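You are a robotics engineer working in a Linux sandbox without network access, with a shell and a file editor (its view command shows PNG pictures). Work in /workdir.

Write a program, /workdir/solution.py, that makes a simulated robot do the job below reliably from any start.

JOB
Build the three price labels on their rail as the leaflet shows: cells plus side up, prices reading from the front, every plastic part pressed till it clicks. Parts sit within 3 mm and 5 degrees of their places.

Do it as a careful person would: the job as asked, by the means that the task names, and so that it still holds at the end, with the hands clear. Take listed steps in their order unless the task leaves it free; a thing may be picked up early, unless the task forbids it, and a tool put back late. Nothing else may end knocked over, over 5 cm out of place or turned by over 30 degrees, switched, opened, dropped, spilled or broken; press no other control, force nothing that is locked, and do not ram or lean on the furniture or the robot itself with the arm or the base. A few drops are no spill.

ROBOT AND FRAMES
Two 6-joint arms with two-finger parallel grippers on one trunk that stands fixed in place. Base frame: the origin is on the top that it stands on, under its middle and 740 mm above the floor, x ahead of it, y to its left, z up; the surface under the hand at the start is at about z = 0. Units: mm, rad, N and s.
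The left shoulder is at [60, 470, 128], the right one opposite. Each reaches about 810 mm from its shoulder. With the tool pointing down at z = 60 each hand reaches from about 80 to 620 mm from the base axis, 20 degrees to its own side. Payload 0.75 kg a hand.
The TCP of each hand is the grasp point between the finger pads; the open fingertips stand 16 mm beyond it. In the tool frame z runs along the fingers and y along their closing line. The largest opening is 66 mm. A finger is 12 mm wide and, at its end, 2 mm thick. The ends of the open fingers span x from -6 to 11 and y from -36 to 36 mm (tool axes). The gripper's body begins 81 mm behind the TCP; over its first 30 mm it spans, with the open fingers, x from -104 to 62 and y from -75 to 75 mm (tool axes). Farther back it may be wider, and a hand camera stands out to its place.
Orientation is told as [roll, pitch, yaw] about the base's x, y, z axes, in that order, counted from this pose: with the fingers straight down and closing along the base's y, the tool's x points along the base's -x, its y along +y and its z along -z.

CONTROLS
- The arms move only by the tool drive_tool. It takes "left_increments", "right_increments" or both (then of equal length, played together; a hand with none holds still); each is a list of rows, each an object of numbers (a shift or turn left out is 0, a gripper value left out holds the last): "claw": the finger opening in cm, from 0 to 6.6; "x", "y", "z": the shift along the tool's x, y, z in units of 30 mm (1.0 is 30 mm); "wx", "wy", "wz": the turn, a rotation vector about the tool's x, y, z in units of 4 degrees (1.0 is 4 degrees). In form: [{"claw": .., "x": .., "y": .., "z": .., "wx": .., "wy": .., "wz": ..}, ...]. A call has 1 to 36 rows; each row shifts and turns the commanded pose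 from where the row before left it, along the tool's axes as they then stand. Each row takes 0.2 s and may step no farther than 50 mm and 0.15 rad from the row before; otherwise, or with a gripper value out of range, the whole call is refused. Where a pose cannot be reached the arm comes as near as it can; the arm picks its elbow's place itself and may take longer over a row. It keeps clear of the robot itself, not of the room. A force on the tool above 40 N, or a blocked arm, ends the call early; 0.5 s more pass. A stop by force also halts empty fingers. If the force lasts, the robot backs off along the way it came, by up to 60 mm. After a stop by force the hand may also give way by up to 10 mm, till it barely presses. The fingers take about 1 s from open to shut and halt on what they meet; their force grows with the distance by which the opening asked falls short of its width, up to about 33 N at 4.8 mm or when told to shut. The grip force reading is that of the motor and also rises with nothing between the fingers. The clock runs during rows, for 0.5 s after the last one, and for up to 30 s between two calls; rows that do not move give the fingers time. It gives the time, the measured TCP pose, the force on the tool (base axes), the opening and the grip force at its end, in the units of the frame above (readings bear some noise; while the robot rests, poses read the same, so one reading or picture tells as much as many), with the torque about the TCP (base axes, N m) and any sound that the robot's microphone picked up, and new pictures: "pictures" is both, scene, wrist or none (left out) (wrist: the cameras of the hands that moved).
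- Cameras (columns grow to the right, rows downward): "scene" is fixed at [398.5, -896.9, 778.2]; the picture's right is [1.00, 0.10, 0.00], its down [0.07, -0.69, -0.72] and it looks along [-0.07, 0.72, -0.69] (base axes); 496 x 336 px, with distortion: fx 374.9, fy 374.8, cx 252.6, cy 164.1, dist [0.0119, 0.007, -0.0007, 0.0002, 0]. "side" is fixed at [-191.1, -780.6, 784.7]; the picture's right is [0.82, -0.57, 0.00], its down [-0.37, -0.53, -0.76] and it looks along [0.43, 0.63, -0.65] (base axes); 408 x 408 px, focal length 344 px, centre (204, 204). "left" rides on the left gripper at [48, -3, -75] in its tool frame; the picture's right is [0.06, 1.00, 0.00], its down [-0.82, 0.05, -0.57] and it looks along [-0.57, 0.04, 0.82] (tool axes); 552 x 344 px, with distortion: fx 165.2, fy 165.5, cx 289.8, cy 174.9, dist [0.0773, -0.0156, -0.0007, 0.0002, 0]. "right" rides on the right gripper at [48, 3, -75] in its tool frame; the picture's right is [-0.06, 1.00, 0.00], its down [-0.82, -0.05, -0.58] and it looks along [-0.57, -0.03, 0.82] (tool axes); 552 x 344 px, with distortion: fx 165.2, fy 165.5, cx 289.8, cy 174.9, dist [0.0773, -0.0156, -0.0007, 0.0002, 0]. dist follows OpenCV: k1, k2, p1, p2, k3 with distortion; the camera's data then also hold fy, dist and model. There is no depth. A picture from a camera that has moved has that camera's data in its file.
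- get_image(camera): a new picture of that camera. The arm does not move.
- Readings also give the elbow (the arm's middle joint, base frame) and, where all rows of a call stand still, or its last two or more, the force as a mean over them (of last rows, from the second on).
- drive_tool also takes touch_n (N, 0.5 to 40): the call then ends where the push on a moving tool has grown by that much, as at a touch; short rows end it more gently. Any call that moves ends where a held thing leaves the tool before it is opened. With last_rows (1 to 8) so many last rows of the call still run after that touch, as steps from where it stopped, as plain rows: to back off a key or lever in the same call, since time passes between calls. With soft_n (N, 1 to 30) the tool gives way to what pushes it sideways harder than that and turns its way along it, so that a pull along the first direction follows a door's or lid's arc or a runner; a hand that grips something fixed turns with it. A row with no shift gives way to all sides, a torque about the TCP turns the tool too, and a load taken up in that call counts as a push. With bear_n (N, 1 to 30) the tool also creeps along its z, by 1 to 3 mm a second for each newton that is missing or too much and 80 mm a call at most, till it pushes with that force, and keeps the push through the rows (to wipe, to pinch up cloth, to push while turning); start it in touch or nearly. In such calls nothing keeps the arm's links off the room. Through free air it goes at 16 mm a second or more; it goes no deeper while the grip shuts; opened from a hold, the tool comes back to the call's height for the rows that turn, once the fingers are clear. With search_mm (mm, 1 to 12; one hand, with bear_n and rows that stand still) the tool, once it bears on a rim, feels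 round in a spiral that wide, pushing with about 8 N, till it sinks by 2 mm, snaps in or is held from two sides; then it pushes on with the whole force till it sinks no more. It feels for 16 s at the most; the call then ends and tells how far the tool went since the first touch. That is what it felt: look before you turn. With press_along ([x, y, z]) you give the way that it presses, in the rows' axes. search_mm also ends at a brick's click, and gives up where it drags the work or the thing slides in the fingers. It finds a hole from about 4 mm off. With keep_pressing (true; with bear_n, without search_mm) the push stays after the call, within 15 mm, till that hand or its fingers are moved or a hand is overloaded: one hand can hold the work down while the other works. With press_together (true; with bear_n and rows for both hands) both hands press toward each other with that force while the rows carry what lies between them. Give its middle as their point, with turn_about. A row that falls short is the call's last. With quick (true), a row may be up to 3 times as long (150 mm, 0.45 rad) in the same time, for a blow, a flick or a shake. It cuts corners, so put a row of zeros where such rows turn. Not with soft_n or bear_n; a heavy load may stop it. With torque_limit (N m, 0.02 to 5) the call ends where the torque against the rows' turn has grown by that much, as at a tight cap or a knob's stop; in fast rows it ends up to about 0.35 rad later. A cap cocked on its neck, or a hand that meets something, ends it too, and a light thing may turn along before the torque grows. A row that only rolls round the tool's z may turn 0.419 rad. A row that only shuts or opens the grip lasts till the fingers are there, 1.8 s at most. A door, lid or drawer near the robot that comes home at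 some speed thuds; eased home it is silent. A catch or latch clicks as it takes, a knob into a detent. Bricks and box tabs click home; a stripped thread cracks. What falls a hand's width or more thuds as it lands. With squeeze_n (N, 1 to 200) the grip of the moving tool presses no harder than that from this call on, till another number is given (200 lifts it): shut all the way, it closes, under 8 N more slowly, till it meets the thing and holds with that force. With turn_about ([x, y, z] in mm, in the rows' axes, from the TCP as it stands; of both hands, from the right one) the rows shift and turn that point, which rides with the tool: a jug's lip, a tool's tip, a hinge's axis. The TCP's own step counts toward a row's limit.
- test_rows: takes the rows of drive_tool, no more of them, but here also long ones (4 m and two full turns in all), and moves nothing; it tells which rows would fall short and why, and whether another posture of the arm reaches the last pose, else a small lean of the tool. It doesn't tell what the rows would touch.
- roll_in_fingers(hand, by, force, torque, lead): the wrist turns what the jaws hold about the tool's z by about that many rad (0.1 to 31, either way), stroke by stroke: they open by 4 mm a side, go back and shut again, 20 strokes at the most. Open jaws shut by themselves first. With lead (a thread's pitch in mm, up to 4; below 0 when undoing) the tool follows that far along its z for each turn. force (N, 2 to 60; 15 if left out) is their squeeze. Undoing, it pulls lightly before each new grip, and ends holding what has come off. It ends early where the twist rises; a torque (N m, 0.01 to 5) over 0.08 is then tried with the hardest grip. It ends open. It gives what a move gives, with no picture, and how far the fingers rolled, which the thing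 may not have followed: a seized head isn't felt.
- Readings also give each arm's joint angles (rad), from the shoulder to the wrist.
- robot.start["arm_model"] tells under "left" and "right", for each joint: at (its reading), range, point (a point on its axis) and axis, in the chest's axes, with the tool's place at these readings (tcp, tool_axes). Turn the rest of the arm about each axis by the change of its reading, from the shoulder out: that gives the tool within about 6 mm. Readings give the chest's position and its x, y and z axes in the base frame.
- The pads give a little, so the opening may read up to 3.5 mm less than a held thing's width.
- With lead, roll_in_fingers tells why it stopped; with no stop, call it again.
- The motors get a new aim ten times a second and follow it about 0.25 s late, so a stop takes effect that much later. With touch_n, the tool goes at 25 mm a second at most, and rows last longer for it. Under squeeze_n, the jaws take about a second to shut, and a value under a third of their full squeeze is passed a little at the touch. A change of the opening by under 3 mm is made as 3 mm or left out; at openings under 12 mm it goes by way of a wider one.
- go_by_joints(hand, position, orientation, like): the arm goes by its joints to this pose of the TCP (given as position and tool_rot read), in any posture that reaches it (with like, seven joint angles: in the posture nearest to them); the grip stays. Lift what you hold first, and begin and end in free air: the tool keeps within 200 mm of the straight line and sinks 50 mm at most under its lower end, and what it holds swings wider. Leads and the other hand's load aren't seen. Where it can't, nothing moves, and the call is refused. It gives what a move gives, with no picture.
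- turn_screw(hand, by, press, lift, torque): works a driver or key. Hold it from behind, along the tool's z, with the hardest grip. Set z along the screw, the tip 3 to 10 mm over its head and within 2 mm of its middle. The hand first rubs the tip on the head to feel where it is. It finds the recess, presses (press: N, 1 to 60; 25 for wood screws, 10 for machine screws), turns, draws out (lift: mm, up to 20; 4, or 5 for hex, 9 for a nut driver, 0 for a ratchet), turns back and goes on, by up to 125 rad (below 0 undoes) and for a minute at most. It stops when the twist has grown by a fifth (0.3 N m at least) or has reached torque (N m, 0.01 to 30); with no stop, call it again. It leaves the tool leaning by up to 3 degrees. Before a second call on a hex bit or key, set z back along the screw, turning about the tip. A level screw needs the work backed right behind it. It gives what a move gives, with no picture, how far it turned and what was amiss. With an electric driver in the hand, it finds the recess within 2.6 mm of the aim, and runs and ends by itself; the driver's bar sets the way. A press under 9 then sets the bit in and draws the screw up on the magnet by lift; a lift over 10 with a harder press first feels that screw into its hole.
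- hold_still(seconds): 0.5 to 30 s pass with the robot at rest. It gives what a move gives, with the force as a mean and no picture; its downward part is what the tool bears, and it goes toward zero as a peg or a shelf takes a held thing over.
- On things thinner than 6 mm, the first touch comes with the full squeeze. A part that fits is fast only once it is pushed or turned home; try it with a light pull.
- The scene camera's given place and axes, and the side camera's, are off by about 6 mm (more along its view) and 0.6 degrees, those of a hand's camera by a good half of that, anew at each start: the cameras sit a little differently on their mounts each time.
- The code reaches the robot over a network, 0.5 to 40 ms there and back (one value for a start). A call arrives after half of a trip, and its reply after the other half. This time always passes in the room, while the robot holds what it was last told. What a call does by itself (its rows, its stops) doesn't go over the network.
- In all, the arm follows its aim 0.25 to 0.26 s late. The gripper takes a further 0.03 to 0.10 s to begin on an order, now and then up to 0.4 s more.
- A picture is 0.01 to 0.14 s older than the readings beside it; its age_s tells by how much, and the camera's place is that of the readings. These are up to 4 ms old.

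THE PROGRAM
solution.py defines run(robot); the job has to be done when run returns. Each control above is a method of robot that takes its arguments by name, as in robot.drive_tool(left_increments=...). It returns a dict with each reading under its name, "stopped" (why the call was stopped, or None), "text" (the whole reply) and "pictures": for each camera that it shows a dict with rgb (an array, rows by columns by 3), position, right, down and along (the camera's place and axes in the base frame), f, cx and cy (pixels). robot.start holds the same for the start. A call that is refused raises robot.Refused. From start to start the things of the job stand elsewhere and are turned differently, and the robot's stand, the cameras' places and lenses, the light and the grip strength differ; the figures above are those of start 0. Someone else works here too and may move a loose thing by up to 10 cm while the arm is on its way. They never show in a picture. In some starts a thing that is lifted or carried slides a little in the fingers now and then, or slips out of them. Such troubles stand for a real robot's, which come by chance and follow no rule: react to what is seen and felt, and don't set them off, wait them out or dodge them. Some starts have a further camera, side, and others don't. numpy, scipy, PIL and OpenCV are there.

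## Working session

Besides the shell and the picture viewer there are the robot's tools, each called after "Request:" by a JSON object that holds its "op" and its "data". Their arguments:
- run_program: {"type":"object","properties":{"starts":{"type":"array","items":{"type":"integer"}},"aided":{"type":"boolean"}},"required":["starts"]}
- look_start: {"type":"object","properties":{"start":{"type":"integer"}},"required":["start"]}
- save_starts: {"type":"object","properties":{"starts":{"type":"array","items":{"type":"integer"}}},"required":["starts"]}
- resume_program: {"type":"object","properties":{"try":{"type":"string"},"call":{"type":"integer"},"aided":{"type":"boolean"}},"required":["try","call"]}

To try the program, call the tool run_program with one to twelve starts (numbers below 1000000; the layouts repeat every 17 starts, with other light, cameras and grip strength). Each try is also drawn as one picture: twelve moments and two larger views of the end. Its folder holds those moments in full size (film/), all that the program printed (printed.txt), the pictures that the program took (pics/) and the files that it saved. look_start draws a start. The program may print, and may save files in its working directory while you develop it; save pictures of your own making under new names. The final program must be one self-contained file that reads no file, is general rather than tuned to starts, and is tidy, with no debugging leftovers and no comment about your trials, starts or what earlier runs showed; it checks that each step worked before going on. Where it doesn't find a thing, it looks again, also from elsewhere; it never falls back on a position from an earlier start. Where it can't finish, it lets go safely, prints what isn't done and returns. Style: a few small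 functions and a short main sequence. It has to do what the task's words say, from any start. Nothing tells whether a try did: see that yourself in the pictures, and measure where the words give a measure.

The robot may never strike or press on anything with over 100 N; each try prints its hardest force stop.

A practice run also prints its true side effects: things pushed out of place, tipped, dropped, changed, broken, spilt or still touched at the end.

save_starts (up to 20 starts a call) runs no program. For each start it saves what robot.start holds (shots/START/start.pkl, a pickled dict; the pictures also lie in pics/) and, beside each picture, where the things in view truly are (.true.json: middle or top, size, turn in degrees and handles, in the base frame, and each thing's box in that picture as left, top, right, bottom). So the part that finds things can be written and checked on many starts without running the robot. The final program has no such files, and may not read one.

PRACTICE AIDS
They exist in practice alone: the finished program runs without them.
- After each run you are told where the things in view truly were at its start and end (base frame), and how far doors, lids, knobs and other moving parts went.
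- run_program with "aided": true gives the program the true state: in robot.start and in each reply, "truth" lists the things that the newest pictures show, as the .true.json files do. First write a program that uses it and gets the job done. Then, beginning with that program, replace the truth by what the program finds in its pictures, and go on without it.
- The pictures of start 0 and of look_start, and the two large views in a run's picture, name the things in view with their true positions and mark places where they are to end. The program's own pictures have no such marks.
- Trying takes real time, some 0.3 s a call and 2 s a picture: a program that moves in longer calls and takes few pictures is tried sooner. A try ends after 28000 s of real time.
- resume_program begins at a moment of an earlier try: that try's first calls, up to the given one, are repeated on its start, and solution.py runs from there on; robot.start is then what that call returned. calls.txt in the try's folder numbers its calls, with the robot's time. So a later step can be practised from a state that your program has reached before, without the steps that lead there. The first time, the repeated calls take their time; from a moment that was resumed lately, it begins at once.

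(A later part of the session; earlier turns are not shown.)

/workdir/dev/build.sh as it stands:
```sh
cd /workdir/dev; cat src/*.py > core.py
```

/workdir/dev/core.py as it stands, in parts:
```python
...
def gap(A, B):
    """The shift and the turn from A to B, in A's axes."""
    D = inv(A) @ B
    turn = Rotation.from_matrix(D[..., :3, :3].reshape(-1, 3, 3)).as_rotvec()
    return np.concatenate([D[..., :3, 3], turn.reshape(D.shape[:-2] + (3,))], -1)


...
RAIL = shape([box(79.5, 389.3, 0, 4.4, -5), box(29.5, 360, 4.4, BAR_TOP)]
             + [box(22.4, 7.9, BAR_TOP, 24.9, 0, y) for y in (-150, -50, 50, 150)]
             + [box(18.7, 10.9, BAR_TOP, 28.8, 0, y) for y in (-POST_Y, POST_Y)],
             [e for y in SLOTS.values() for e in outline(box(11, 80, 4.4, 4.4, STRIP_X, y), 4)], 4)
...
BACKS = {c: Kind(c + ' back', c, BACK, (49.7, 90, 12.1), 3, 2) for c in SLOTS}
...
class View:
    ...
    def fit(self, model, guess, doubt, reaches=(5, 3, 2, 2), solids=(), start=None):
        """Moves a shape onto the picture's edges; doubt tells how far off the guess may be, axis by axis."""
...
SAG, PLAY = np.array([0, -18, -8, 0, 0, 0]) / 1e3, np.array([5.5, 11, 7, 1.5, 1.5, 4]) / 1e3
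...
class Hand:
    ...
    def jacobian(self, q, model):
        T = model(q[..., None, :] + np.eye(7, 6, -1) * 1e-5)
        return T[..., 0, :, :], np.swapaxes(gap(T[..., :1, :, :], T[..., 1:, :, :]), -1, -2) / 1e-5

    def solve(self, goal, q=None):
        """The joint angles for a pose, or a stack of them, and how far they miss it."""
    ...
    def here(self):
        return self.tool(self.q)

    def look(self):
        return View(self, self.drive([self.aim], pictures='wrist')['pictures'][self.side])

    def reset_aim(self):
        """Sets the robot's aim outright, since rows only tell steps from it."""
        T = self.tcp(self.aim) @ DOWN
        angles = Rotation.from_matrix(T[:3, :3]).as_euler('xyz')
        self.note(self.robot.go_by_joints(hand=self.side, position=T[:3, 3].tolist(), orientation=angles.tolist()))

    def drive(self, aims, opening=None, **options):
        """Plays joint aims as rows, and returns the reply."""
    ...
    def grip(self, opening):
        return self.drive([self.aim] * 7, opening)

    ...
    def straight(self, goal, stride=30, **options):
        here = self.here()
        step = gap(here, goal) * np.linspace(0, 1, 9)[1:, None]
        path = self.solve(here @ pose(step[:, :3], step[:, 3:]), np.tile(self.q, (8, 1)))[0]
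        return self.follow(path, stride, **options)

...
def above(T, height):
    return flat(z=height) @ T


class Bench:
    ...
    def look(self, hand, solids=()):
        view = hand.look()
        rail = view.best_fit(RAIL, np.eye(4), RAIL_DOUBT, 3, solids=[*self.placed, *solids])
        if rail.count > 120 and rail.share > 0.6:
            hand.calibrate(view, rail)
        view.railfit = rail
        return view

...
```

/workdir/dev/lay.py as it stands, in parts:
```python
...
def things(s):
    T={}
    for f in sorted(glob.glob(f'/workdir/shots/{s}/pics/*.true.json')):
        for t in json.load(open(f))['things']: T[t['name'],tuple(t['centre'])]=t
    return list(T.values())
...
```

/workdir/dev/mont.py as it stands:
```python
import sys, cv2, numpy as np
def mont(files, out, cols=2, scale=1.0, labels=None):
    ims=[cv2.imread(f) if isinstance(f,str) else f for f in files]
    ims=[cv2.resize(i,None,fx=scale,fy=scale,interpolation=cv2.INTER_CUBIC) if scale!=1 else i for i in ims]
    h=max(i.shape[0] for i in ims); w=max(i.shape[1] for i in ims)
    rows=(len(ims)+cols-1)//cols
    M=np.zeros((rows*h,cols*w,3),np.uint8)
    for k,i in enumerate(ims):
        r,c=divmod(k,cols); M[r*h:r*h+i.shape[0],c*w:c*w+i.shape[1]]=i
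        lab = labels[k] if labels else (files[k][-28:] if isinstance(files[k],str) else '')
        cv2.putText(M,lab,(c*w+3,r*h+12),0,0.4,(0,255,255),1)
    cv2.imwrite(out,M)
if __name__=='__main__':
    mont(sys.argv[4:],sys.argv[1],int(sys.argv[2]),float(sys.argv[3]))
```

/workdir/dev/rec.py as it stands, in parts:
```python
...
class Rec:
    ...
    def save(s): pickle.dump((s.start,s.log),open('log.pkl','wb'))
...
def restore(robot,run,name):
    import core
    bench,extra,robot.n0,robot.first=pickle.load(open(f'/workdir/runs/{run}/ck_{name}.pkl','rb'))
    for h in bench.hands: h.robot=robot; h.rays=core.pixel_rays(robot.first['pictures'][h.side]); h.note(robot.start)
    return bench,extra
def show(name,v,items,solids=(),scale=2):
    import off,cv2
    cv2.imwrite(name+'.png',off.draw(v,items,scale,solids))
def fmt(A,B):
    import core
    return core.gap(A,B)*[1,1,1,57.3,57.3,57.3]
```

```bash
cd /workdir; cat solution.py; echo ------; cat dev/rec.py; echo ------; cat dev/off.py; echo -----; cat dev/lay.py; ls runs start0 start0/pics
```

```text
import sys
sys.path.insert(0,'/workdir/dev')
from core import *
from rec import *
def run(robot):
    R=Rec(robot)
    try: main(R)
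    finally: R.save()
I=np.eye(4)
def main(robot):
    B=Bench(robot)
    for h in B.hands: h.reset_aim(); B.park(h)
    seen={}
    for h in B.hands:
        V=B.survey(h); h.fix=I
        for v in V:
            v.interpret()
            for k in KINDS:
                for f in v.find(k,(16,) if k is COIN_CELL else (0,)): seen.setdefault(k.name,[]).append(f)
    checkpoint(robot,B,'survey',seen=seen)
    h=B.hands[0]; k=BACKS['blue']; T=max(seen[k.name],key=lambda f:f.share).pose
    G=grasp(k,0)
    if abs(h.solve(T@G)[0][5])>2: T=T@flat(yaw=np.pi)
    h.follow(h.route(above(T@G,60),100)); v=B.look(h); f=v.find(k)[0]; 
    if abs(gap(T,f.pose)[5])>2: f=f._replace(pose=f.pose@flat(yaw=np.pi))
    print('look',fmt(T,f.pose),f.share,f.count); T=f.pose; show('a1',v,[(T,k.shape,(0,255,0))])
    h.straight(above(T@G,22)); v=B.look(h); f=v.fit(k.shape,T,(2,2,2,.01,.01,.02)); print('near',fmt(T,f.pose),f.share,f.count); T=f.pose; show('a2',v,[(T,k.shape,(0,255,0))])
    n=len(robot.log); print(h.settle(T@G,0.8),len(robot.log)-n,fmt(T@G,h.here()))
    h.grip(0); print('grip',h.opening,h.reply['left_gripper_force'])
    h.straight(above(T@G,35),10); v=h.look(); f=v.fit(k.shape,h.here()@inv(G),(1,4,3,.06,.01,.01)); print('held',fmt(h.here()@inv(G),f.pose),f.share,f.count); show('a3',v,[(f.pose,k.shape,(0,255,0))])
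    G=inv(f.pose)@h.here()
    S=flat(0,100,BAR_TOP-BACK_CHANNEL)
    if abs(h.solve(S@G)[0][5])>2: S=S@flat(yaw=np.pi)
    h.follow(h.route(above(S@G,35),70))
    for n,z in enumerate((35,13)):
        m=len(robot.log); print(h.settle(above(S@G,z),0.8),len(robot.log)-m)
        v=B.look(h,[(h.here()@inv(G),k.shape)]); print('rail',fmt(I,v.railfit.pose),v.railfit.share,v.railfit.count)
        f=v.fit(k.shape,h.here()@inv(G),(1,4,3,.06,.01,.01)); print('held',fmt(h.here()@inv(G),f.pose),f.share,f.count,'seat',fmt(S,f.pose)); show('b%d'%n,v,[(f.pose,k.shape,(0,255,0)),(I,RAIL,(0,0,255))],[(f.pose,k.shape)])
        G=inv(f.pose)@h.here()
    m=len(robot.log); print(h.settle(above(S@G,9),0.4),len(robot.log)-m)
    checkpoint(robot,B,'over',G=G,S=S)
    for i in range(16):
        h.drive([h.aim+np.eye(6)[1]*0.002,h.aim+np.eye(6)[1]*0.004,h.aim+np.eye(6)[1]*0.004,h.aim+np.eye(6)[1]*0.004])
        print(i,fmt(S,h.here()@inv(G)),h.reply['left_force'],(h.aim-h.q)*1000)
        if h.reply['stopped']: break
    v=B.look(h,[(h.here()@inv(G),k.shape)]);f=v.fit(k.shape,h.here()@inv(G),(1,4,3,.06,.01,.01)); print('held',fmt(h.here()@inv(G),f.pose),f.share,f.count,'seat',fmt(S,f.pose))
    h.drive([h.q+h.sag]*2); h.grip(66); h.straight(above(S@G,45)); v=B.look(h,[(S,k.shape)]); f=v.fit(k.shape,S,(2,2,3,.03,.03,.03)); print('after',fmt(S,f.pose),f.share,f.count); show('c',v,[(f.pose,k.shape,(0,255,0)),(I,RAIL,(0,0,255))],[(f.pose,k.shape)])
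------
"""dev only: records the calls"""
import pickle, numpy as np, re, time
np.set_printoptions(precision=2,suppress=True,linewidth=200)
class Rec:
    def __init__(s,robot): s.robot=robot; s.start=robot.start; s.Refused=robot.Refused; s.log=[]; s.n0=0; s.first=robot.start
    def __getattr__(s,name):
        f=getattr(s.robot,name)
        def g(**kw):
            r=f(**kw); s.log.append((name,kw,r))
            extra=[l for l in r.get('text','').split('\n') if not re.match(r'(left|right)[_ ]|chest|time_s',l)]
            if extra and name!='test_rows': print('   #%d'%(s.n0+len(s.log)),name,' | '.join(extra)[:400])
            return r
        return g
    def save(s): pickle.dump((s.start,s.log),open('log.pkl','wb'))
import copy,os
def checkpoint(robot,bench,name,**extra):
    hs=[(h.robot,h.rays) for h in bench.hands]
    for h in bench.hands: h.robot=h.rays=None
    n=getattr(robot,'n0',0)+len(robot.log)
    pickle.dump((bench,extra,n,getattr(robot,'first',robot.start)),open(f'ck_{name}.pkl','wb')); print('CHECKPOINT',name,n)
    for h,(a,b) in zip(bench.hands,hs): h.robot,h.rays=a,b
def restore(robot,run,name):
    import core
    bench,extra,robot.n0,robot.first=pickle.load(open(f'/workdir/runs/{run}/ck_{name}.pkl','rb'))
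    for h in bench.hands: h.robot=robot; h.rays=core.pixel_rays(robot.first['pictures'][h.side]); h.note(robot.start)
    return bench,extra
def show(name,v,items,solids=(),scale=2):
    import off,cv2
    cv2.imwrite(name+'.png',off.draw(v,items,scale,solids))
def fmt(A,B):
    import core
    return core.gap(A,B)*[1,1,1,57.3,57.3,57.3]
------
"""dev only: rebuild views from a log"""
import sys; sys.path.insert(0,'/workdir/dev')
from core import *
import pickle, time
from mont import mont
np.set_printoptions(precision=2,suppress=True,linewidth=200)
class Fake:
    def __init__(s,st): s.start=st
def load(run):
    st,log=pickle.load(open(f'/workdir/runs/{run}/log.pkl','rb'))[:2]
    H={s:Hand(Fake(st),s) for s in ('left','right')}; V=[]
    for i,(n,kw,r) in enumerate(log):
        for s in H:
            if s in r.get('pictures',{}) and n!='get_image':
                H[s].note(r); v=View(H[s],r['pictures'][s]); v.call=i+1; V.append(v)
    return H,V,log
def masks(v):
    im=(v.rgb[...,::-1]*0.5).astype(np.uint8)
    for k,c in dict(table=(0,110,0),blue=(255,100,0),pink=(220,120,255),orange=(0,160,255),black=(90,0,90),white=(255,255,255)).items(): im[v.masks[k]]=c
    im[~v.clear]=(v.rgb[...,::-1][~v.clear]*0.7+(60,0,0)).astype(np.uint8)
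    return im
def draw(v,items,scale=2,solids=(),crop=None):
    im=cv2.resize(np.ascontiguousarray(v.pic['rgb'][...,::-1]).astype(np.uint8),None,fx=scale,fy=scale,interpolation=cv2.INTER_CUBIC)
    for T,m,col in items:
        ok=v.in_sight(T,m.points,[(T,m),*solids])
        for u in (v.project(T,m.points[ok])+.5)*scale-.5: cv2.circle(im,(int(u[0]*16),int(u[1]*16)),10,col,-1,cv2.LINE_AA,4)
    if crop: im=cv2.getRectSubPix(im,crop,tuple(map(float,v.project(items[0][0],items[0][1].points).mean(0)*scale)))
    return im
-----
import json,glob,numpy as np,cv2,sys
sys.path.insert(0,'/workdir/dev')
def things(s):
    T={}
    for f in sorted(glob.glob(f'/workdir/shots/{s}/pics/*.true.json')):
        for t in json.load(open(f))['things']: T[t['name'],tuple(t['centre'])]=t
    return list(T.values())
def poly(t):
    a=np.radians(t['yaw']); R=np.array([[np.cos(a),-np.sin(a)],[np.sin(a),np.cos(a)]])
    return np.array(t['centre'][:2])+(np.array([[1,1],[1,-1],[-1,-1],[-1,1]])*np.array(t['size'][:2])/2)@R.T
if __name__=='__main__':
    from mont import mont
    ims=[]
    for s in range(17):
        im=np.full((330,560,3),255,np.uint8); f=lambda p:(int((700-p[1])*.4),int((760-p[0])*.4))
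        for c,r in (((60,470),570),((60,-470),570),((60,470),90),((60,-470),90),((0,0),45)): cv2.circle(im,f(c),int(r*.4),(180,180,180),1)
        for t in things(s):
            n=t['name']; col=(255,100,0) if 'blue' in n else (200,100,255) if 'pink' in n else (0,140,255) if 'orange' in n else (0,0,0) if 'black' in n else (0,160,0)
            P=np.array([f(p) for p in poly(t)])
            if 'display' in n or 'end cap' in n: cv2.fillPoly(im,[P],col)
            else: cv2.polylines(im,[P],True,col,2 if 'back' in n else 1)
        ims.append(im)
        print(s,len([t for t in things(s) if any(k in t['name'] for k in('label','display','end cap'))]),{t['name'] for t in things(s) if not any(k in t['name'] for k in('label','display','cell','end cap','rail leaf'))})
    mont(ims,'v/a.png',4,0.9,labels=[str(i) for i in range(17)])
runs:
002_start1
003_start0
004_start0
005_start0
006_start0
007_start1
007_start2
007_start4
008_start0
009_start0
010_start0
011_start0
012_start0
013_start0
014_start0

start0:
pics

start0/pics:
000_left.json
000_left.png
000_right.json
000_right.png
000_scene.json
000_scene.png
000_side.json
000_side.png
```

View /workdir/start0/pics/000_scene.png

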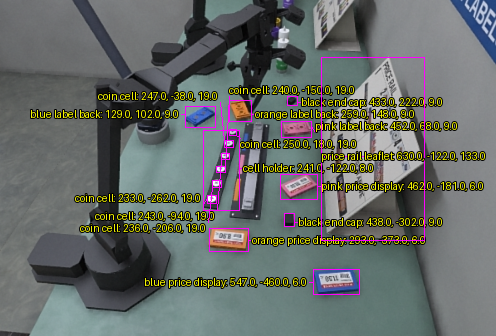

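```bash
cd /workdir; ls runs/014_start0 runs/014_start0/film; cat runs/014_start0/printed.txt | cut -c1-220; tail -25 runs/014_start0/calls.txt | cut -c1-200; python dev/lay.py
```

```text
runs/014_start0:
a1.png
a2.png
a3.png
b0.png
b1.png
c.png
calls.txt
ck_over.pkl
ck_survey.pkl
film
film.png
log.pkl
pics
printed.txt
solution.py

runs/014_start0/film:
00_0s.png
01_11s.png
02_22s.png
03_34s.png
04_47s.png
05_58s.png
06_73s.png
07_87s.png
08_102s.png
09_114s.png
10_128s.png
11_139s.png
CHECKPOINT survey 38
look [-2.03  1.82 -0.76  0.21 -0.06 -0.31] 0.9111842105263158 277
near [-0.05  0.26  0.34  1.14 -0.04  0.16] 0.9413793103448276 273
True 2 [-0.16  0.76  0.21 -0.37 -0.15 -0.08]
grip 49.1 32.6
held [-0.01 -0.11  0.22  0.57 -0.2   0.18] 0.9014598540145985 247
True 3
rail [-0.03  0.07  0.2  -0.21  0.24 -0.01] 0.9409090909090909 414
held [ 0.18 -0.44  0.59 -0.84 -0.28  0.07] 0.8872727272727273 244 seat [ 0.28  0.31 35.45 -1.15  0.05 -0.03]
True 3
rail [ 0.08 -0.23 -0.5   0.07  0.18 -0.07] 0.9354120267260579 420
held [ 0.08 -0.32  0.43 -0.47 -0.19 -0.03] 0.8690909090909091 239 seat [ 0.86 -1.12 14.3  -0.53 -0.05  0.05]
True 5
CHECKPOINT over 61
0 [-0.31  0.11  9.81 -0.06  0.28  0.05] [0.0, -0.5, -1.0] [ -0.95 -21.19  -8.42   3.87  -0.82  -1.5 ]
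1 [-0.62  0.67  9.6   0.15  0.34  0.08] [-0.4, -0.5, -0.4] [ -0.62 -16.61 -10.2    2.98   4.09  -1.5 ]
2 [-0.62  0.78  9.2   0.17  0.36  0.07] [0.9, -2.2, 0.7] [ -0.7  -12.95 -10.92   2.96   5.57  -1.5 ]
3 [-0.41  0.23  7.8   0.07  0.3   0.08] [2.2, -3.2, 1.1] [ -0.59  -9.41 -14.79   3.01   7.98  -1.5 ]
4 [ 0.78 -1.78  6.21 -0.54 -0.06  0.09] [-4.7, 7.6, 1.8] [ -0.56  -8.5  -14.47   2.66  -1.67  -1.5 ]
5 [ 0.59 -1.03  5.7  -0.36 -0.08  0.13] [-1.0, 2.6, 1.8] [ -0.21  -5.77 -13.82   0.78   1.58  -1.5 ]
6 [ 0.28 -0.3   4.1  -0.24 -0.02  0.12] [-0.3, 1.0, 1.8] [ -0.36  -4.57 -13.99   0.73   6.83  -1.5 ]
7 [ 0.1   0.22  2.79 -0.15 -0.08  0.11] [0.5, -2.2, 3.5] [  0.15  -3.42 -13.1   -1.1    9.61  -0.5 ]
8 [ 0.12  0.18  1.89 -0.28 -0.16  0.11] [-1.2, 0.3, 2.9] [  0.16  -2.66 -10.1   -1.1    7.22  -0.5 ]
9 [ 0.12  0.18  1.89 -0.28 -0.16  0.11] [0.4, -1.0, 4.4] [  0.16   1.34 -10.1   -1.1    7.22  -0.5 ]
10 [ 0.    0.39  1.69 -0.23 -0.12 -0.  ] [1.7, -1.0, 7.2] [  0.13   5.19 -10.49  -1.1    8.91   1.5 ]
11 [-0.24  0.4   1.6  -0.22 -0.   -0.05] [0.7, -1.4, 9.1] [ -0.22   9.6  -11.57   0.77  10.62   1.5 ]
12 [-0.24  0.5   1.5  -0.21  0.   -0.05] [1.5, -3.3, 12.6] [ -0.3   13.32 -11.39   0.74  10.95   1.5 ]
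13 [-0.03  0.28  1.5  -0.29 -0.04 -0.06] [-2.2, 2.7, 10.2] [ -0.42  17.17 -11.11   0.7    9.29   1.5 ]
14 [-0.03  0.27  1.5  -0.3  -0.05 -0.06] [0.4, 0.7, 13.6] [ -0.42  20.94 -10.68   0.7    8.85   1.5 ]
15 [-0.25  0.54  1.12 -0.44  0.01 -0.12] [-2.7, 4.0, 14.6] [-1.12 21.4  -5.36  2.82  5.48  1.5 ]
held [ 0.   -0.17  0.27 -0.03 -0.18 -0.12] 0.8909090909090909 245 seat [-0.12 -0.03  1.49 -0.52 -0.17 -0.23]
after [-0.09  0.28  0.44  0.71  0.16 -0.18] 0.9049180327868852 276
58 107.7 s drive_tool
59 108.6 s drive_tool
60 109.5 s drive_tool
61 110.5 s drive_tool
62 111.8 s drive_tool
63 113.1 s drive_tool
64 114.4 s drive_tool
65 115.7 s drive_tool
66 117.0 s drive_tool
67 118.4 s drive_tool
68 119.7 s drive_tool
69 121.0 s drive_tool
70 122.3 s drive_tool
71 123.6 s drive_tool
72 125.0 s drive_tool
73 126.3 s drive_tool
74 127.6 s drive_tool
75 128.9 s drive_tool
76 130.2 s drive_tool
77 131.6 s drive_tool
78 132.3 s drive_tool
79 133.4 s drive_tool
80 136.5 s drive_tool
81 138.1 s drive_tool
82 138.8 s drive_tool
0 8 set()
1 8 set()
2 8 {'green banded wipes roll', 'purple banded wipes roll'}
3 8 set()
4 8 set()
5 8 set()
6 8 set()
7 8 set()
8 8 set()
9 8 set()
10 8 set()
11 8 set()
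12 8 set()
13 8 set()
14 8 set()
15 8 set()
16 8 {'green banded wipes roll'}
```

```bash
cd /workdir; sh dev/build.sh; cat > solution.py <<'EOF'
import sys
sys.path.insert(0,'/workdir/dev')
from core import *
from rec import *
def run(robot):
    R=Rec(robot)
    try: main(R)
    finally: R.save()
I=np.eye(4)
def main(robot):
    B,e=restore(robot,'014_start0','over'); G,S=e['G'],e['S']; h=B.hands[0]; k=BACKS['blue']
    def st(n): print(n,fmt(S,h.here()@inv(G)),h.reply['left_force'],h.reply['left_torque'],h.reply['time_s'],h.opening)
    st('start')
    for f in (5,10,15,20,25,30):
        r=h.drive([h.aim]*8,bear_n=f); st(f); 
        if f==10: print(r['text']); print({k:v for k,v in r.items() if k not in('text','pictures')})
    h.drive([h.aim]*3); st('still')
    v=B.look(h,[(h.here()@inv(G),k.shape)]);f=v.fit(k.shape,h.here()@inv(G),(1,4,3,.06,.01,.01)); print('held',fmt(h.here()@inv(G),f.pose),f.share,f.count,'seat',fmt(S,f.pose)); st('look')
    h.grip(66); st('open'); h.aim=h.q+h.sag; h.reset_aim(); st('reset'); h.straight(above(S@G,45)); v=B.look(h,[(S,k.shape)]); f=v.fit(k.shape,S,(2,2,3,.03,.03,.03)); print('after',fmt(S,f.pose),f.share,f.count); show('c',v,[(f.pose,k.shape,(0,255,0)),(I,RAIL,(0,0,255))],[(f.pose,k.shape)])
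EOF
```

```text
(no output)
```

Request:
{"op": "resume_program", "data": {"try": "014_start0", "call": 61}}

```text
start 0: the program ran to its end; ended at 131 s after 12 calls; force stops 0; side effects: none; picture: runs/015_start0/film.png
truly, at the start (base frame, mm): coin cell middle [250.0, 18.0, 19.0], turned -94.0 degrees; coin cell middle [247.0, -38.0, 19.0], turned -69.0 degrees; coin cell middle [243.0, -94.0, 19.0], turned -69.0 degrees; coin cell middle [240.0, -150.0, 19.0], turned -44.0 degrees; coin cell middle [236.0, -206.0, 19.0], turned -44.0 degrees; coin cell middle [233.0, -262.0, 19.0], turned -19.0 degrees; blue label back middle [129.0, 102.0, 9.0], turned -127.0 degrees; blue price display middle [547.0, -460.0, 6.0], turned -169.0 degrees; pink label back middle [452.0, 68.0, 9.0], turned 15.0 degrees; pink price display middle [462.0, -181.0, 6.0], turned -144.0 degrees; orange label back middle [259.0, 148.0, 9.0], turned 112.0 degrees; orange price display middle [293.0, -373.0, 6.0], turned 179.0 degrees; black end cap middle [433.0, 222.0, 9.0], turned 145.0 degrees; black end cap middle [438.0, -302.0, 9.0], turned -175.0 degrees; cell holder middle [241.0, -122.0, 8.0], turned -94.0 degrees; price rail leaflet middle [630.0, -122.0, 133.0], turned -90.0 degrees
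truly, at the end (base frame, mm): coin cell middle [250.0, 18.0, 19.0], turned -94.0 degrees; coin cell middle [247.0, -38.0, 19.0], turned -69.0 degrees; coin cell middle [243.0, -94.0, 19.0], turned -69.0 degrees; coin cell middle [240.0, -150.0, 19.0], turned -44.0 degrees; coin cell middle [236.0, -206.0, 19.0], turned -44.0 degrees; coin cell middle [233.0, -262.0, 19.0], turned -19.0 degrees; blue label back middle [330.0, -14.0, 27.0], turned -90.0 degrees; blue price display middle [547.0, -460.0, 6.0], turned -169.0 degrees; pink label back middle [452.0, 68.0, 9.0], turned 15.0 degrees; pink price display middle [462.0, -181.0, 6.0], turned -144.0 degrees; orange label back middle [259.0, 148.0, 9.0], turned 112.0 degrees; orange price display middle [293.0, -373.0, 6.0], turned 179.0 degrees; black end cap middle [433.0, 222.0, 9.0], turned 145.0 degrees; black end cap middle [438.0, -302.0, 9.0], turned -175.0 degrees; cell holder middle [241.0, -122.0, 8.0], turned -94.0 degrees; price rail leaflet middle [630.0, -122.0, 133.0], turned -90.0 degrees
left_torque: [0.16, 0.23, 0.1]
left_grip_width: 49.1
left_gripper_force: 32.7
left_joint angles: [1.054, 0.792, 0.0, 0.974, 0.03, 1.346, -0.522]
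left_elbow: [186.4, 247.8, 296.1]
right_position: [255.2, -465.7, 268.4]
right_tool_rot: [0.017, -0.021, 0.003]
right_force: [-0.1, 0.5, 0.8]
right_mean force: [-0.23, 0.01, 0.06]
right_torque: [0.0, -0.02, 0.05]
right_grip_width: 65.9
right_gripper_force: 0.0
right_joint angles: [0.003, -0.545, 0.0, 1.939, 0.019, 1.726, 0.002]
right_elbow: [-44.2, -470.1, 415.9]
left joints allow a turn about the tool's z of: [2.443, -3.491]
chest position: [0.3, 0.1, 127.9]
chest axes: [[1.0, 0.0, 0.0001], [0.0, 1.0, 0.0], [-0.0001, 0.0, 1.0]]
{'stopped': None, 'time_s': 114.7, 'left_position': [329.3, -16.0, 38.0], 'left_tool_rot': [-0.01, -0.041, -1.569], 'left_force': [-1.2, -0.1, 12.0], 'left_mean force': [-0.78, 0.52, 10.58], 'left_torque': [0.16, 0.23, 0.1], 'left_grip_width': 49.1, 'left_gripper_force': 32.7, 'left_joint angles': [1.054, 0.792, 0.0, 0.974, 0.03, 1.346, -0.522], 'left_elbow': [186.4, 247.8, 296.1], 'right_position': [255.2, -465.7, 268.4], 'right_tool_rot': [0.017, -0.021, 0.003], 'right_force': [-0.1, 0.5, 0.8], 'right_mean force': [-0.23, 0.01, 0.06], 'right_torque': [0.0, -0.02, 0.05], 'right_grip_width': 65.9, 'right_gripper_force': 0.0, 'right_joint angles': [0.003, -0.545, 0.0, 1.939, 0.019, 1.726, 0.002], 'right_elbow': [-44.2, -470.1, 415.9], "left joints allow a turn about the tool's z of": [2.443, -3.491], 'chest position': [0.3, 0.1, 127.9], 'chest axes': [[1.0, 0.0, 0.0001], [0.0, 1.0, 0.0], [-0.0001, 0.0, 1.0]]}
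15 [-0.15  5.77  2.44  1.53  0.71  0.09] [-0.4, 0.1, 16.2] [0.3, 0.32, 0.07] 116.9 49.1
20 [-0.18  5.95  2.44  1.82  0.86  0.09] [-2.2, 4.0, 21.4] [0.4, 0.4, 0.11] 119.0 49.1
25 [-0.09  5.98  2.34  1.91  0.91  0.08] [-6.6, 11.4, 26.6] [0.31, 0.43, 0.11] 121.1 49.1
30 [-0.1   6.1   2.34  1.98  0.95  0.07] [-6.4, 11.1, 31.8] [0.58, 0.61, 0.07] 123.2 49.1
still [-0.1   6.21  2.34  1.99  0.95  0.07] [-6.7, 10.8, 31.5] [0.54, 0.59, 0.11] 124.3 49.1
held [ 0.05 -0.31  0.71  0.72 -0.25  0.03] 0.8868613138686131 243 seat [-0.32  5.51  3.    2.72  0.85  0.08]
look [-0.39  5.84  2.3   2.    1.09  0.07] [-6.8, 11.9, 30.4] [0.57, 0.57, 0.13] 125.0 49.1
open [-0.25  5.09  2.49  1.86  0.97  0.12] [-1.4, 2.2, -0.5] [-0.05, -0.07, -0.01] 128.2 65.9
reset [0.39 3.67 2.99 1.49 0.77 0.13] [-2.6, 5.3, -1.5] [-0.02, -0.09, 0.05] 128.9 65.9
after [ 0.04  0.78  0.36  1.05 -0.12 -0.07] 0.6052631578947368 184
```

```bash
cd /workdir; head -12 runs/015_start0/printed.txt | cut -c1-300; cat > solution.py <<'EOF'
import sys
sys.path.insert(0,'/workdir/dev')
from core import *
from rec import *
def run(robot):
    R=Rec(robot)
    try: main(R)
    finally: R.save()
I=np.eye(4)
def main(robot):
    B,e=restore(robot,'014_start0','over'); G,S=e['G'],e['S']; h=B.hands[0]; k=BACKS['blue']
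    def st(n): print(n,fmt(S,h.here()@inv(G)),h.reply['left_force'],h.reply['left_torque'],h.reply['time_s'],h.opening)
    st('start')
    for f in (14,18,22,26,30):
        r=h.drive([h.aim]*8,bear_n=f); st(f); 
    h.drive([h.aim]*3); st('still')
    v=B.look(h,[(h.here()@inv(G),k.shape)]);f=v.fit(k.shape,h.here()@inv(G),(1,4,3,.06,.01,.01)); print('held',fmt(h.here()@inv(G),f.pose),f.share,f.count,'seat',fmt(S,f.pose)); st('look')
    h.grip(66); st('open'); h.aim=h.q+h.sag; h.reset_aim(); st('reset'); h.straight(above(S@G,45)); v=B.look(h,[(S,k.shape)]); f=v.fit(k.shape,S,(2,2,3,.03,.03,.03)); print('after',fmt(S,f.pose),f.share,f.count); show('c',v,[(f.pose,k.shape,(0,255,0)),(I,RAIL,(0,0,255))],[(f.pose,k.shape)])
EOF
```

```text
start [-0.09 -0.76  9.71 -0.25  0.19  0.07] [-1.4, 3.5, -1.6] [0.0, -0.04, -0.01] 110.5 49.1
5 [-0.25  4.12  4.36  1.04  0.58 -0.01] [-2.2, 3.3, 7.9] [-0.16, 0.15, 0.05] 112.6 49.1
10 [-0.14  5.75  2.44  1.48  0.68  0.09] [-1.2, -0.1, 12.0] [0.16, 0.23, 0.1] 114.7 49.1
time_s: 114.7
left_position: [329.3, -16.0, 38.0]
left_tool_rot: [-0.01, -0.041, -1.569]
left_force: [-1.2, -0.1, 12.0]
left_mean force: [-0.78, 0.52, 10.58]
left_torque: [0.16, 0.23, 0.1]
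left_grip_width: 49.1
left_gripper_force: 32.7
left_joint angles: [1.054, 0.792, 0.0, 0.974, 0.03, 1.346, -0.522]
```

Request:
{"op": "resume_program", "data": {"try": "014_start0", "call": 77}}

```text
start 0: the program ran to its end; ended at 150 s after 11 calls; force stops 0; side effects: none; picture: runs/016_start0/film.png
truly, at the start (base frame, mm): coin cell middle [250.0, 18.0, 19.0], turned -94.0 degrees; coin cell middle [247.0, -38.0, 19.0], turned -69.0 degrees; coin cell middle [243.0, -94.0, 19.0], turned -69.0 degrees; coin cell middle [240.0, -150.0, 19.0], turned -44.0 degrees; coin cell middle [236.0, -206.0, 19.0], turned -44.0 degrees; coin cell middle [233.0, -262.0, 19.0], turned -19.0 degrees; blue label back middle [129.0, 102.0, 9.0], turned -127.0 degrees; blue price display middle [547.0, -460.0, 6.0], turned -169.0 degrees; pink label back middle [452.0, 68.0, 9.0], turned 15.0 degrees; pink price display middle [462.0, -181.0, 6.0], turned -144.0 degrees; orange label back middle [259.0, 148.0, 9.0], turned 112.0 degrees; orange price display middle [293.0, -373.0, 6.0], turned 179.0 degrees; black end cap middle [433.0, 222.0, 9.0], turned 145.0 degrees; black end cap middle [438.0, -302.0, 9.0], turned -175.0 degrees; cell holder middle [241.0, -122.0, 8.0], turned -94.0 degrees; price rail leaflet middle [630.0, -122.0, 133.0], turned -90.0 degrees
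truly, at the end (base frame, mm): coin cell middle [250.0, 18.0, 19.0], turned -94.0 degrees; coin cell middle [247.0, -38.0, 19.0], turned -69.0 degrees; coin cell middle [243.0, -94.0, 19.0], turned -69.0 degrees; coin cell middle [240.0, -150.0, 19.0], turned -44.0 degrees; coin cell middle [236.0, -206.0, 19.0], turned -44.0 degrees; coin cell middle [233.0, -262.0, 19.0], turned -19.0 degrees; blue label back middle [330.0, -10.0, 24.0], turned -90.0 degrees; blue price display middle [547.0, -460.0, 6.0], turned -169.0 degrees; pink label back middle [452.0, 68.0, 9.0], turned 15.0 degrees; pink price display middle [462.0, -181.0, 6.0], turned -144.0 degrees; orange label back middle [259.0, 148.0, 9.0], turned 112.0 degrees; orange price display middle [293.0, -373.0, 6.0], turned 179.0 degrees; black end cap middle [433.0, 222.0, 9.0], turned 145.0 degrees; black end cap middle [438.0, -302.0, 9.0], turned -175.0 degrees; cell holder middle [241.0, -122.0, 8.0], turned -94.0 degrees; price rail leaflet middle [630.0, -122.0, 133.0], turned -90.0 degrees
start [-0.15  0.22  1.22 -0.49 -0.02 -0.11] [-2.5, 5.4, 13.7] [-0.19, -0.08, -0.01] 131.6 49.1
14 [-0.15  0.33  1.22 -0.48 -0.01 -0.12] [1.1, -0.7, 15.8] [-0.11, 0.06, -0.06] 133.7 49.1
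18 [-0.05  0.75  1.12 -0.41  0.02 -0.14] [-0.8, 0.9, 18.5] [0.07, 0.04, 0.04] 135.8 49.1
   #64 drive_tool heard: snap
22 [-0.06  0.66  0.22 -0.34  0.05 -0.14] [-0.3, 0.9, 23.4] [0.3, 0.15, 0.01] 138.0 49.1
26 [-0.07  0.69  0.22 -0.26  0.1  -0.14] [0.1, 2.0, 27.1] [0.42, 0.36, 0.01] 140.1 49.1
30 [-0.09  0.84  0.12 -0.08  0.2  -0.15] [-2.3, 3.0, 31.9] [0.45, 0.39, 0.01] 142.2 49.1
still [-0.09  0.84  0.12 -0.08  0.2  -0.15] [-1.5, 4.0, 32.3] [0.44, 0.39, -0.05] 143.3 49.1
held [ 0.08 -0.2   0.49 -0.01 -0.28 -0.04] 0.850909090909091 234 seat [-0.03  0.17  0.56 -0.07  0.01 -0.17]
look [-0.11  0.36  0.07 -0.06  0.3  -0.12] [-1.7, 3.7, 30.9] [0.46, 0.4, -0.07] 144.0 49.1
open [ -4.72  -0.87 -11.21   0.12   0.14   0.37] [2.6, -1.3, 20.3] [0.28, 0.64, -0.03] 146.5 65.7
reset [ -4.46  -1.95 -10.32  -0.1   -0.09   0.46] [-3.8, 6.4, -1.1] [0.01, -0.07, 0.01] 147.3 65.9
after [-0.22  0.71 -0.94  0.66  0.26 -0.15] 0.9019607843137255 276
```

```bash
cd /workdir; python - <<'EOF'
import json,cv2,sys
sys.path.insert(0,'dev')
from lay import things
for t in things(0): print(t)
EOF
ls runs/014_start0/pics | tail -14; python - <<'EOF'
import cv2,glob,numpy as np
f=sorted(glob.glob('/workdir/runs/014_start0/pics/*left.png'))
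ims=[cv2.imread(x) for x in f[-7:]]
o=[cv2.resize(i[100:344,150:430],None,fx=3,fy=3,interpolation=cv2.INTER_CUBIC) for i in (ims[1],ims[2],ims[4],ims[6])]
cv2.imwrite('/workdir/v/a.png',np.vstack([np.hstack(o[:2]),np.hstack(o[2:])]))
EOF
```

```text
{'name': 'coin cell', 'centre': [250.0, 18.0, 19.0], 'size': [24.0, 24.0, 5.0], 'yaw': -94.0, 'tilt': 0, 'foot_top_z': [16.0, 21.0]}
{'name': 'coin cell', 'centre': [247.0, -38.0, 19.0], 'size': [24.0, 24.0, 5.0], 'yaw': -69.0, 'tilt': 0, 'foot_top_z': [16.0, 21.0], 'box': [183, 209, 190, 215]}
{'name': 'coin cell', 'centre': [243.0, -94.0, 19.0], 'size': [24.0, 24.0, 5.0], 'yaw': -69.0, 'tilt': 0, 'foot_top_z': [16.0, 21.0], 'box': [191, 219, 199, 225]}
{'name': 'coin cell', 'centre': [240.0, -150.0, 19.0], 'size': [24.0, 24.0, 5.0], 'yaw': -44.0, 'tilt': 0, 'foot_top_z': [16.0, 21.0], 'box': [200, 229, 208, 235]}
{'name': 'coin cell', 'centre': [236.0, -206.0, 19.0], 'size': [24.0, 24.0, 5.0], 'yaw': -44.0, 'tilt': 0, 'foot_top_z': [16.0, 21.0]}
{'name': 'coin cell', 'centre': [233.0, -262.0, 19.0], 'size': [24.0, 24.0, 5.0], 'yaw': -19.0, 'tilt': 0, 'foot_top_z': [16.0, 21.0]}
{'name': 'blue label back', 'centre': [129.0, 102.0, 9.0], 'size': [90.0, 50.0, 18.0], 'yaw': -127.0, 'tilt': 0, 'foot_top_z': [0.0, 19.0], 'box': [127, 195, 146, 215]}
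{'name': 'blue price display', 'centre': [547.0, -460.0, 6.0], 'size': [90.0, 50.0, 11.0], 'yaw': -169.0, 'tilt': 0, 'foot_top_z': [0.0, 11.0], 'box': [332, 241, 362, 268]}
{'name': 'pink label back', 'centre': [452.0, 68.0, 9.0], 'size': [90.0, 50.0, 18.0], 'yaw': 15.0, 'tilt': 0, 'foot_top_z': [0.0, 19.0]}
{'name': 'pink price display', 'centre': [462.0, -181.0, 6.0], 'size': [90.0, 50.0, 11.0], 'yaw': -144.0, 'tilt': 0, 'foot_top_z': [0.0, 11.0], 'box': [253, 203, 273, 225]}
{'name': 'orange label back', 'centre': [259.0, 148.0, 9.0], 'size': [90.0, 50.0, 18.0], 'yaw': 112.0, 'tilt': 0, 'foot_top_z': [0.0, 19.0], 'box': [149, 177, 176, 194]}
{'name': 'orange price display', 'centre': [293.0, -373.0, 6.0], 'size': [90.0, 50.0, 11.0], 'yaw': 179.0, 'tilt': 0, 'foot_top_z': [0.0, 11.0], 'box': [246, 260, 282, 288]}
{'name': 'black end cap', 'centre': [433.0, 222.0, 9.0], 'size': [22.0, 30.0, 17.0], 'yaw': 145.0, 'tilt': 0, 'foot_top_z': [0.0, 17.0], 'box': [188, 158, 194, 165]}
{'name': 'black end cap', 'centre': [438.0, -302.0, 9.0], 'size': [22.0, 30.0, 17.0], 'yaw': -175.0, 'tilt': 0, 'foot_top_z': [0.0, 17.0], 'box': [277, 232, 290, 243]}
{'name': 'cell holder', 'centre': [241.0, -122.0, 8.0], 'size': [320.0, 40.0, 16.0], 'yaw': -94.0, 'tilt': 0, 'foot_top_z': [0.0, 16.0], 'box': [171, 200, 212, 255]}
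{'name': 'price rail leaflet', 'centre': [630.0, -122.0, 133.0], 'size': [420.0, 193.0, 265.0], 'yaw': -90.0, 'tilt': 0, 'foot_top_z': [0.0, 265.0], 'box': [245, 98, 365, 232]}
053_left.json
053_left.png
055_left.json
055_left.png
061_left.json
061_left.png
067_left.json
067_left.png
072_left.json
072_left.png
098_left.json
098_left.png
103_left.json
103_left.png
```

View /workdir/v/a.png

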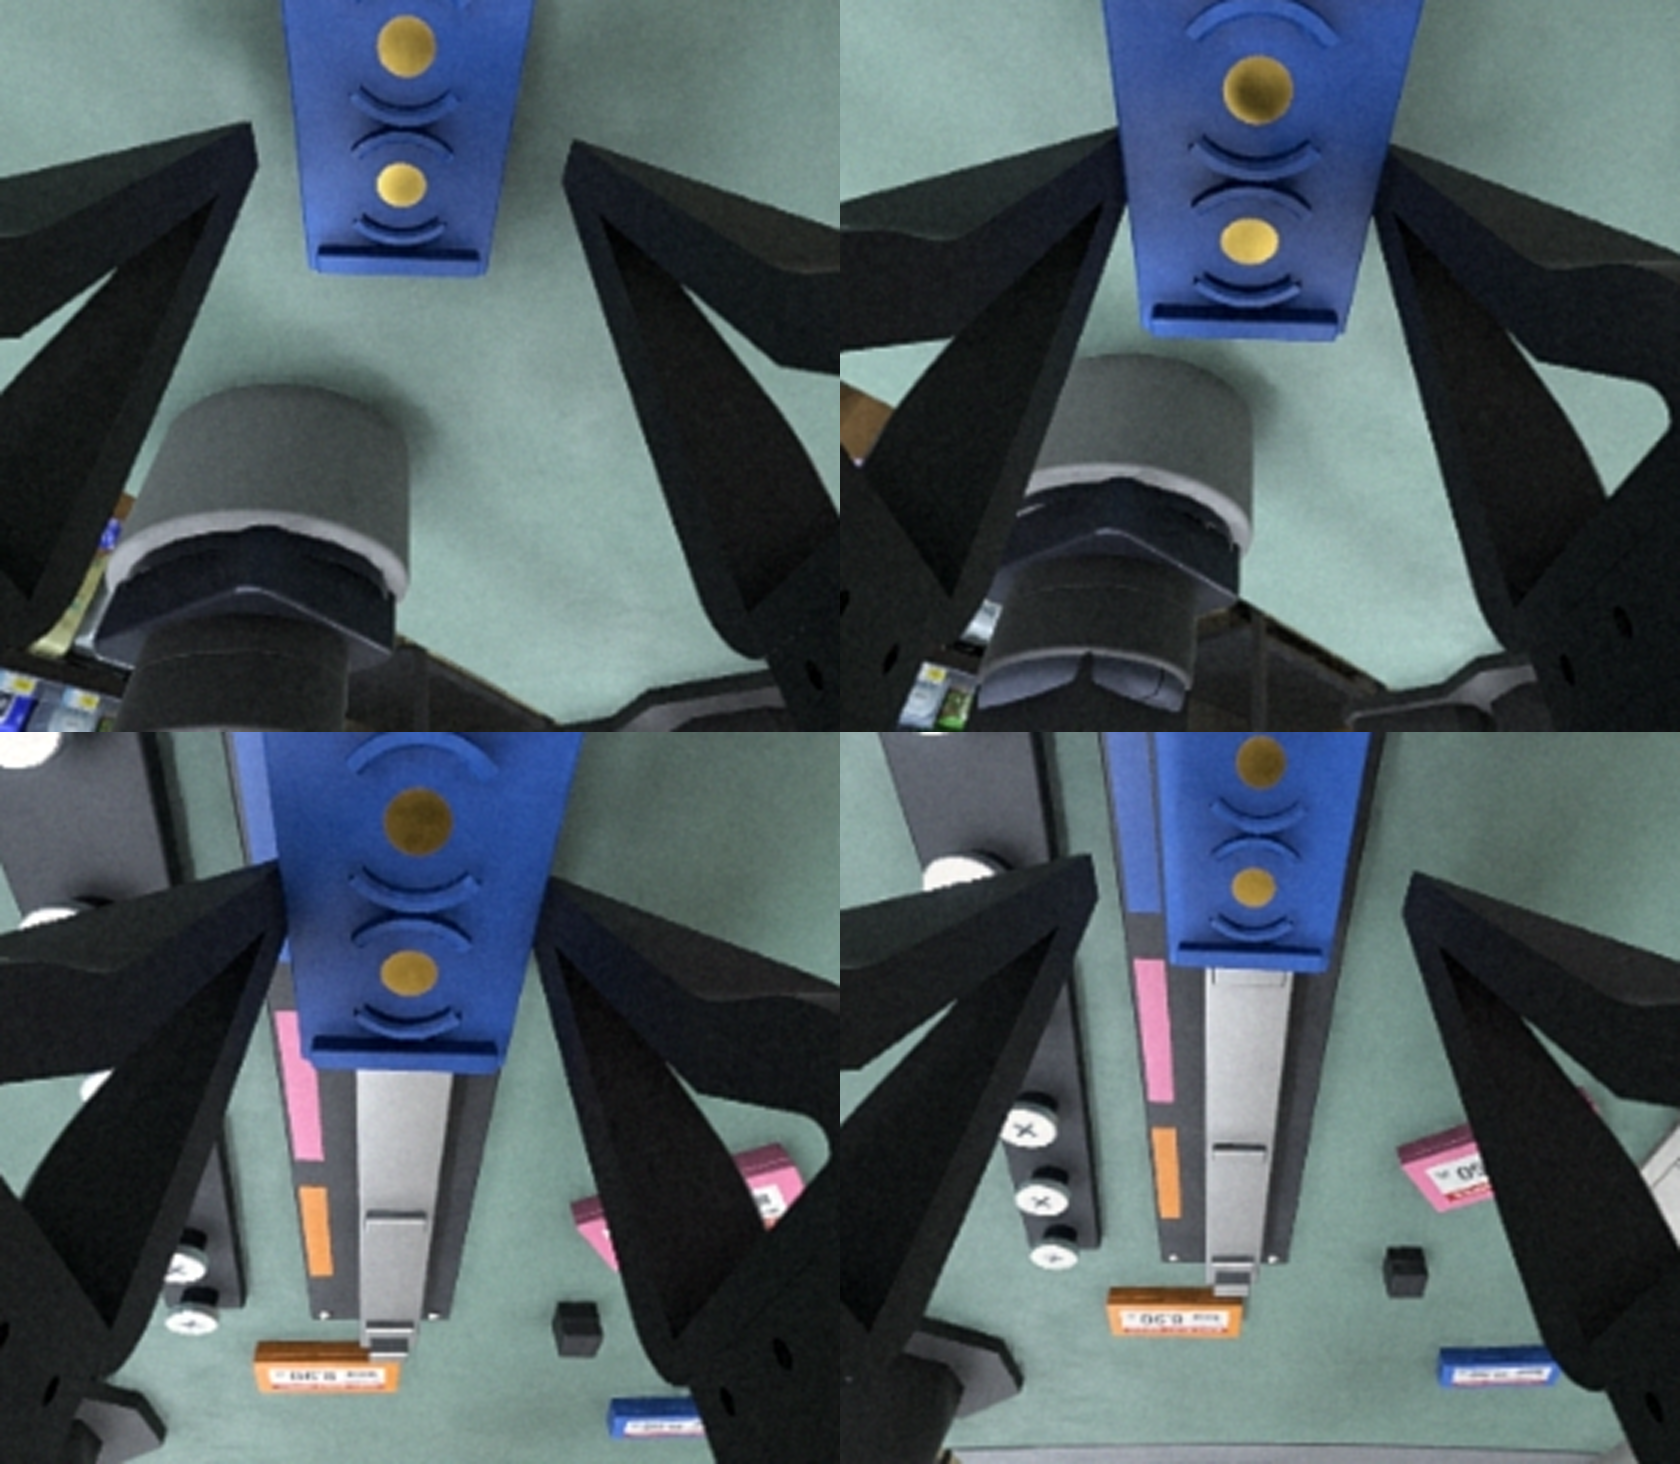

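```bash
cd /workdir
cat > solution.py <<'EOF'
import sys
sys.path.insert(0,'/workdir/dev')
from core import *
from rec import *
def run(robot):
    R=Rec(robot)
    try: main(R)
    finally: R.save()
I=np.eye(4)
K=np.array([100,220,200,60,40,10])*1e3
def main(robot):
    B,e=restore(robot,'014_start0','over'); G,S=e['G'],e['S']; h=B.hands[0]; k=BACKS['blue']
    D=[]
    def st(n):
        print(n,fmt(S,h.here()@inv(G)),h.reply['left_force'],(h.aim-h.q)*1000,h.reply['time_s'])
        T,J=h.jacobian(h.q,h.tcp); J=np.kron(np.eye(2),T[:3,:3])@J
        D.append(np.r_[h.aim-h.q,-J.T@np.r_[h.reply['left_mean force'] if 'left_mean force' in h.reply else h.reply['left_force'],np.array(h.reply['left_torque'])*1000]])
    st('start'); goal=S@G
    aim=h.aim.copy()
    for i in range(20):
        T,J=h.jacobian(h.q,h.tool); W=np.kron(np.eye(2),T[:3,:3]); J=W@J; miss=W@gap(T,goal)
        if -miss[2]<2.6: break
        step=1.5/-J[2,1]
        aim[1]=np.clip(aim[1]+step,h.q[1]+h.sag[1]+PLAY[1]/2,h.q[1]+h.sag[1]+PLAY[1]+0.01)
        aim[3:]+=0.7*np.linalg.solve(J[[0,1,5],3:],(miss-J[:,1]*step)[[0,1,5]])
        h.drive([aim.copy()]*2); st(i)
    base=aim.copy(); base[1]=h.q[1]+h.sag[1]+PLAY[1]
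    for F in range(6,34,4):
        a=base-J[2]*F/K
        r=h.drive([(a+h.aim)/2,a,a,a]); st(F)
    for j in range(6):
        for s in (-1,1):
            b=a+np.eye(6)[j]*s*0.02*(0.5 if j<3 else 1); h.drive([b]*4); st((j,s))
    pickle.dump(np.array(D),open('D.pkl','wb'))
    h.drive([h.q+h.sag]*2); st('relax'); h.grip(66); st('open')
    h.straight(above(S@G,45)); v=B.look(h,[(S,k.shape)]); f=v.fit(k.shape,S,(2,2,3,.03,.03,.03)); print('after',fmt(S,f.pose),f.share,f.count)
    r=robot.test_rows(left_increments=[dict(y=-4),dict(y=-4),dict(y=-2)]); print({k:v for k,v in r.items()})
    r=robot.test_rows(left_increments=[dict(y=4),dict(y=4),dict(y=2)]); print({k:v for k,v in r.items()})
EOF
```

```text
(no output)
```

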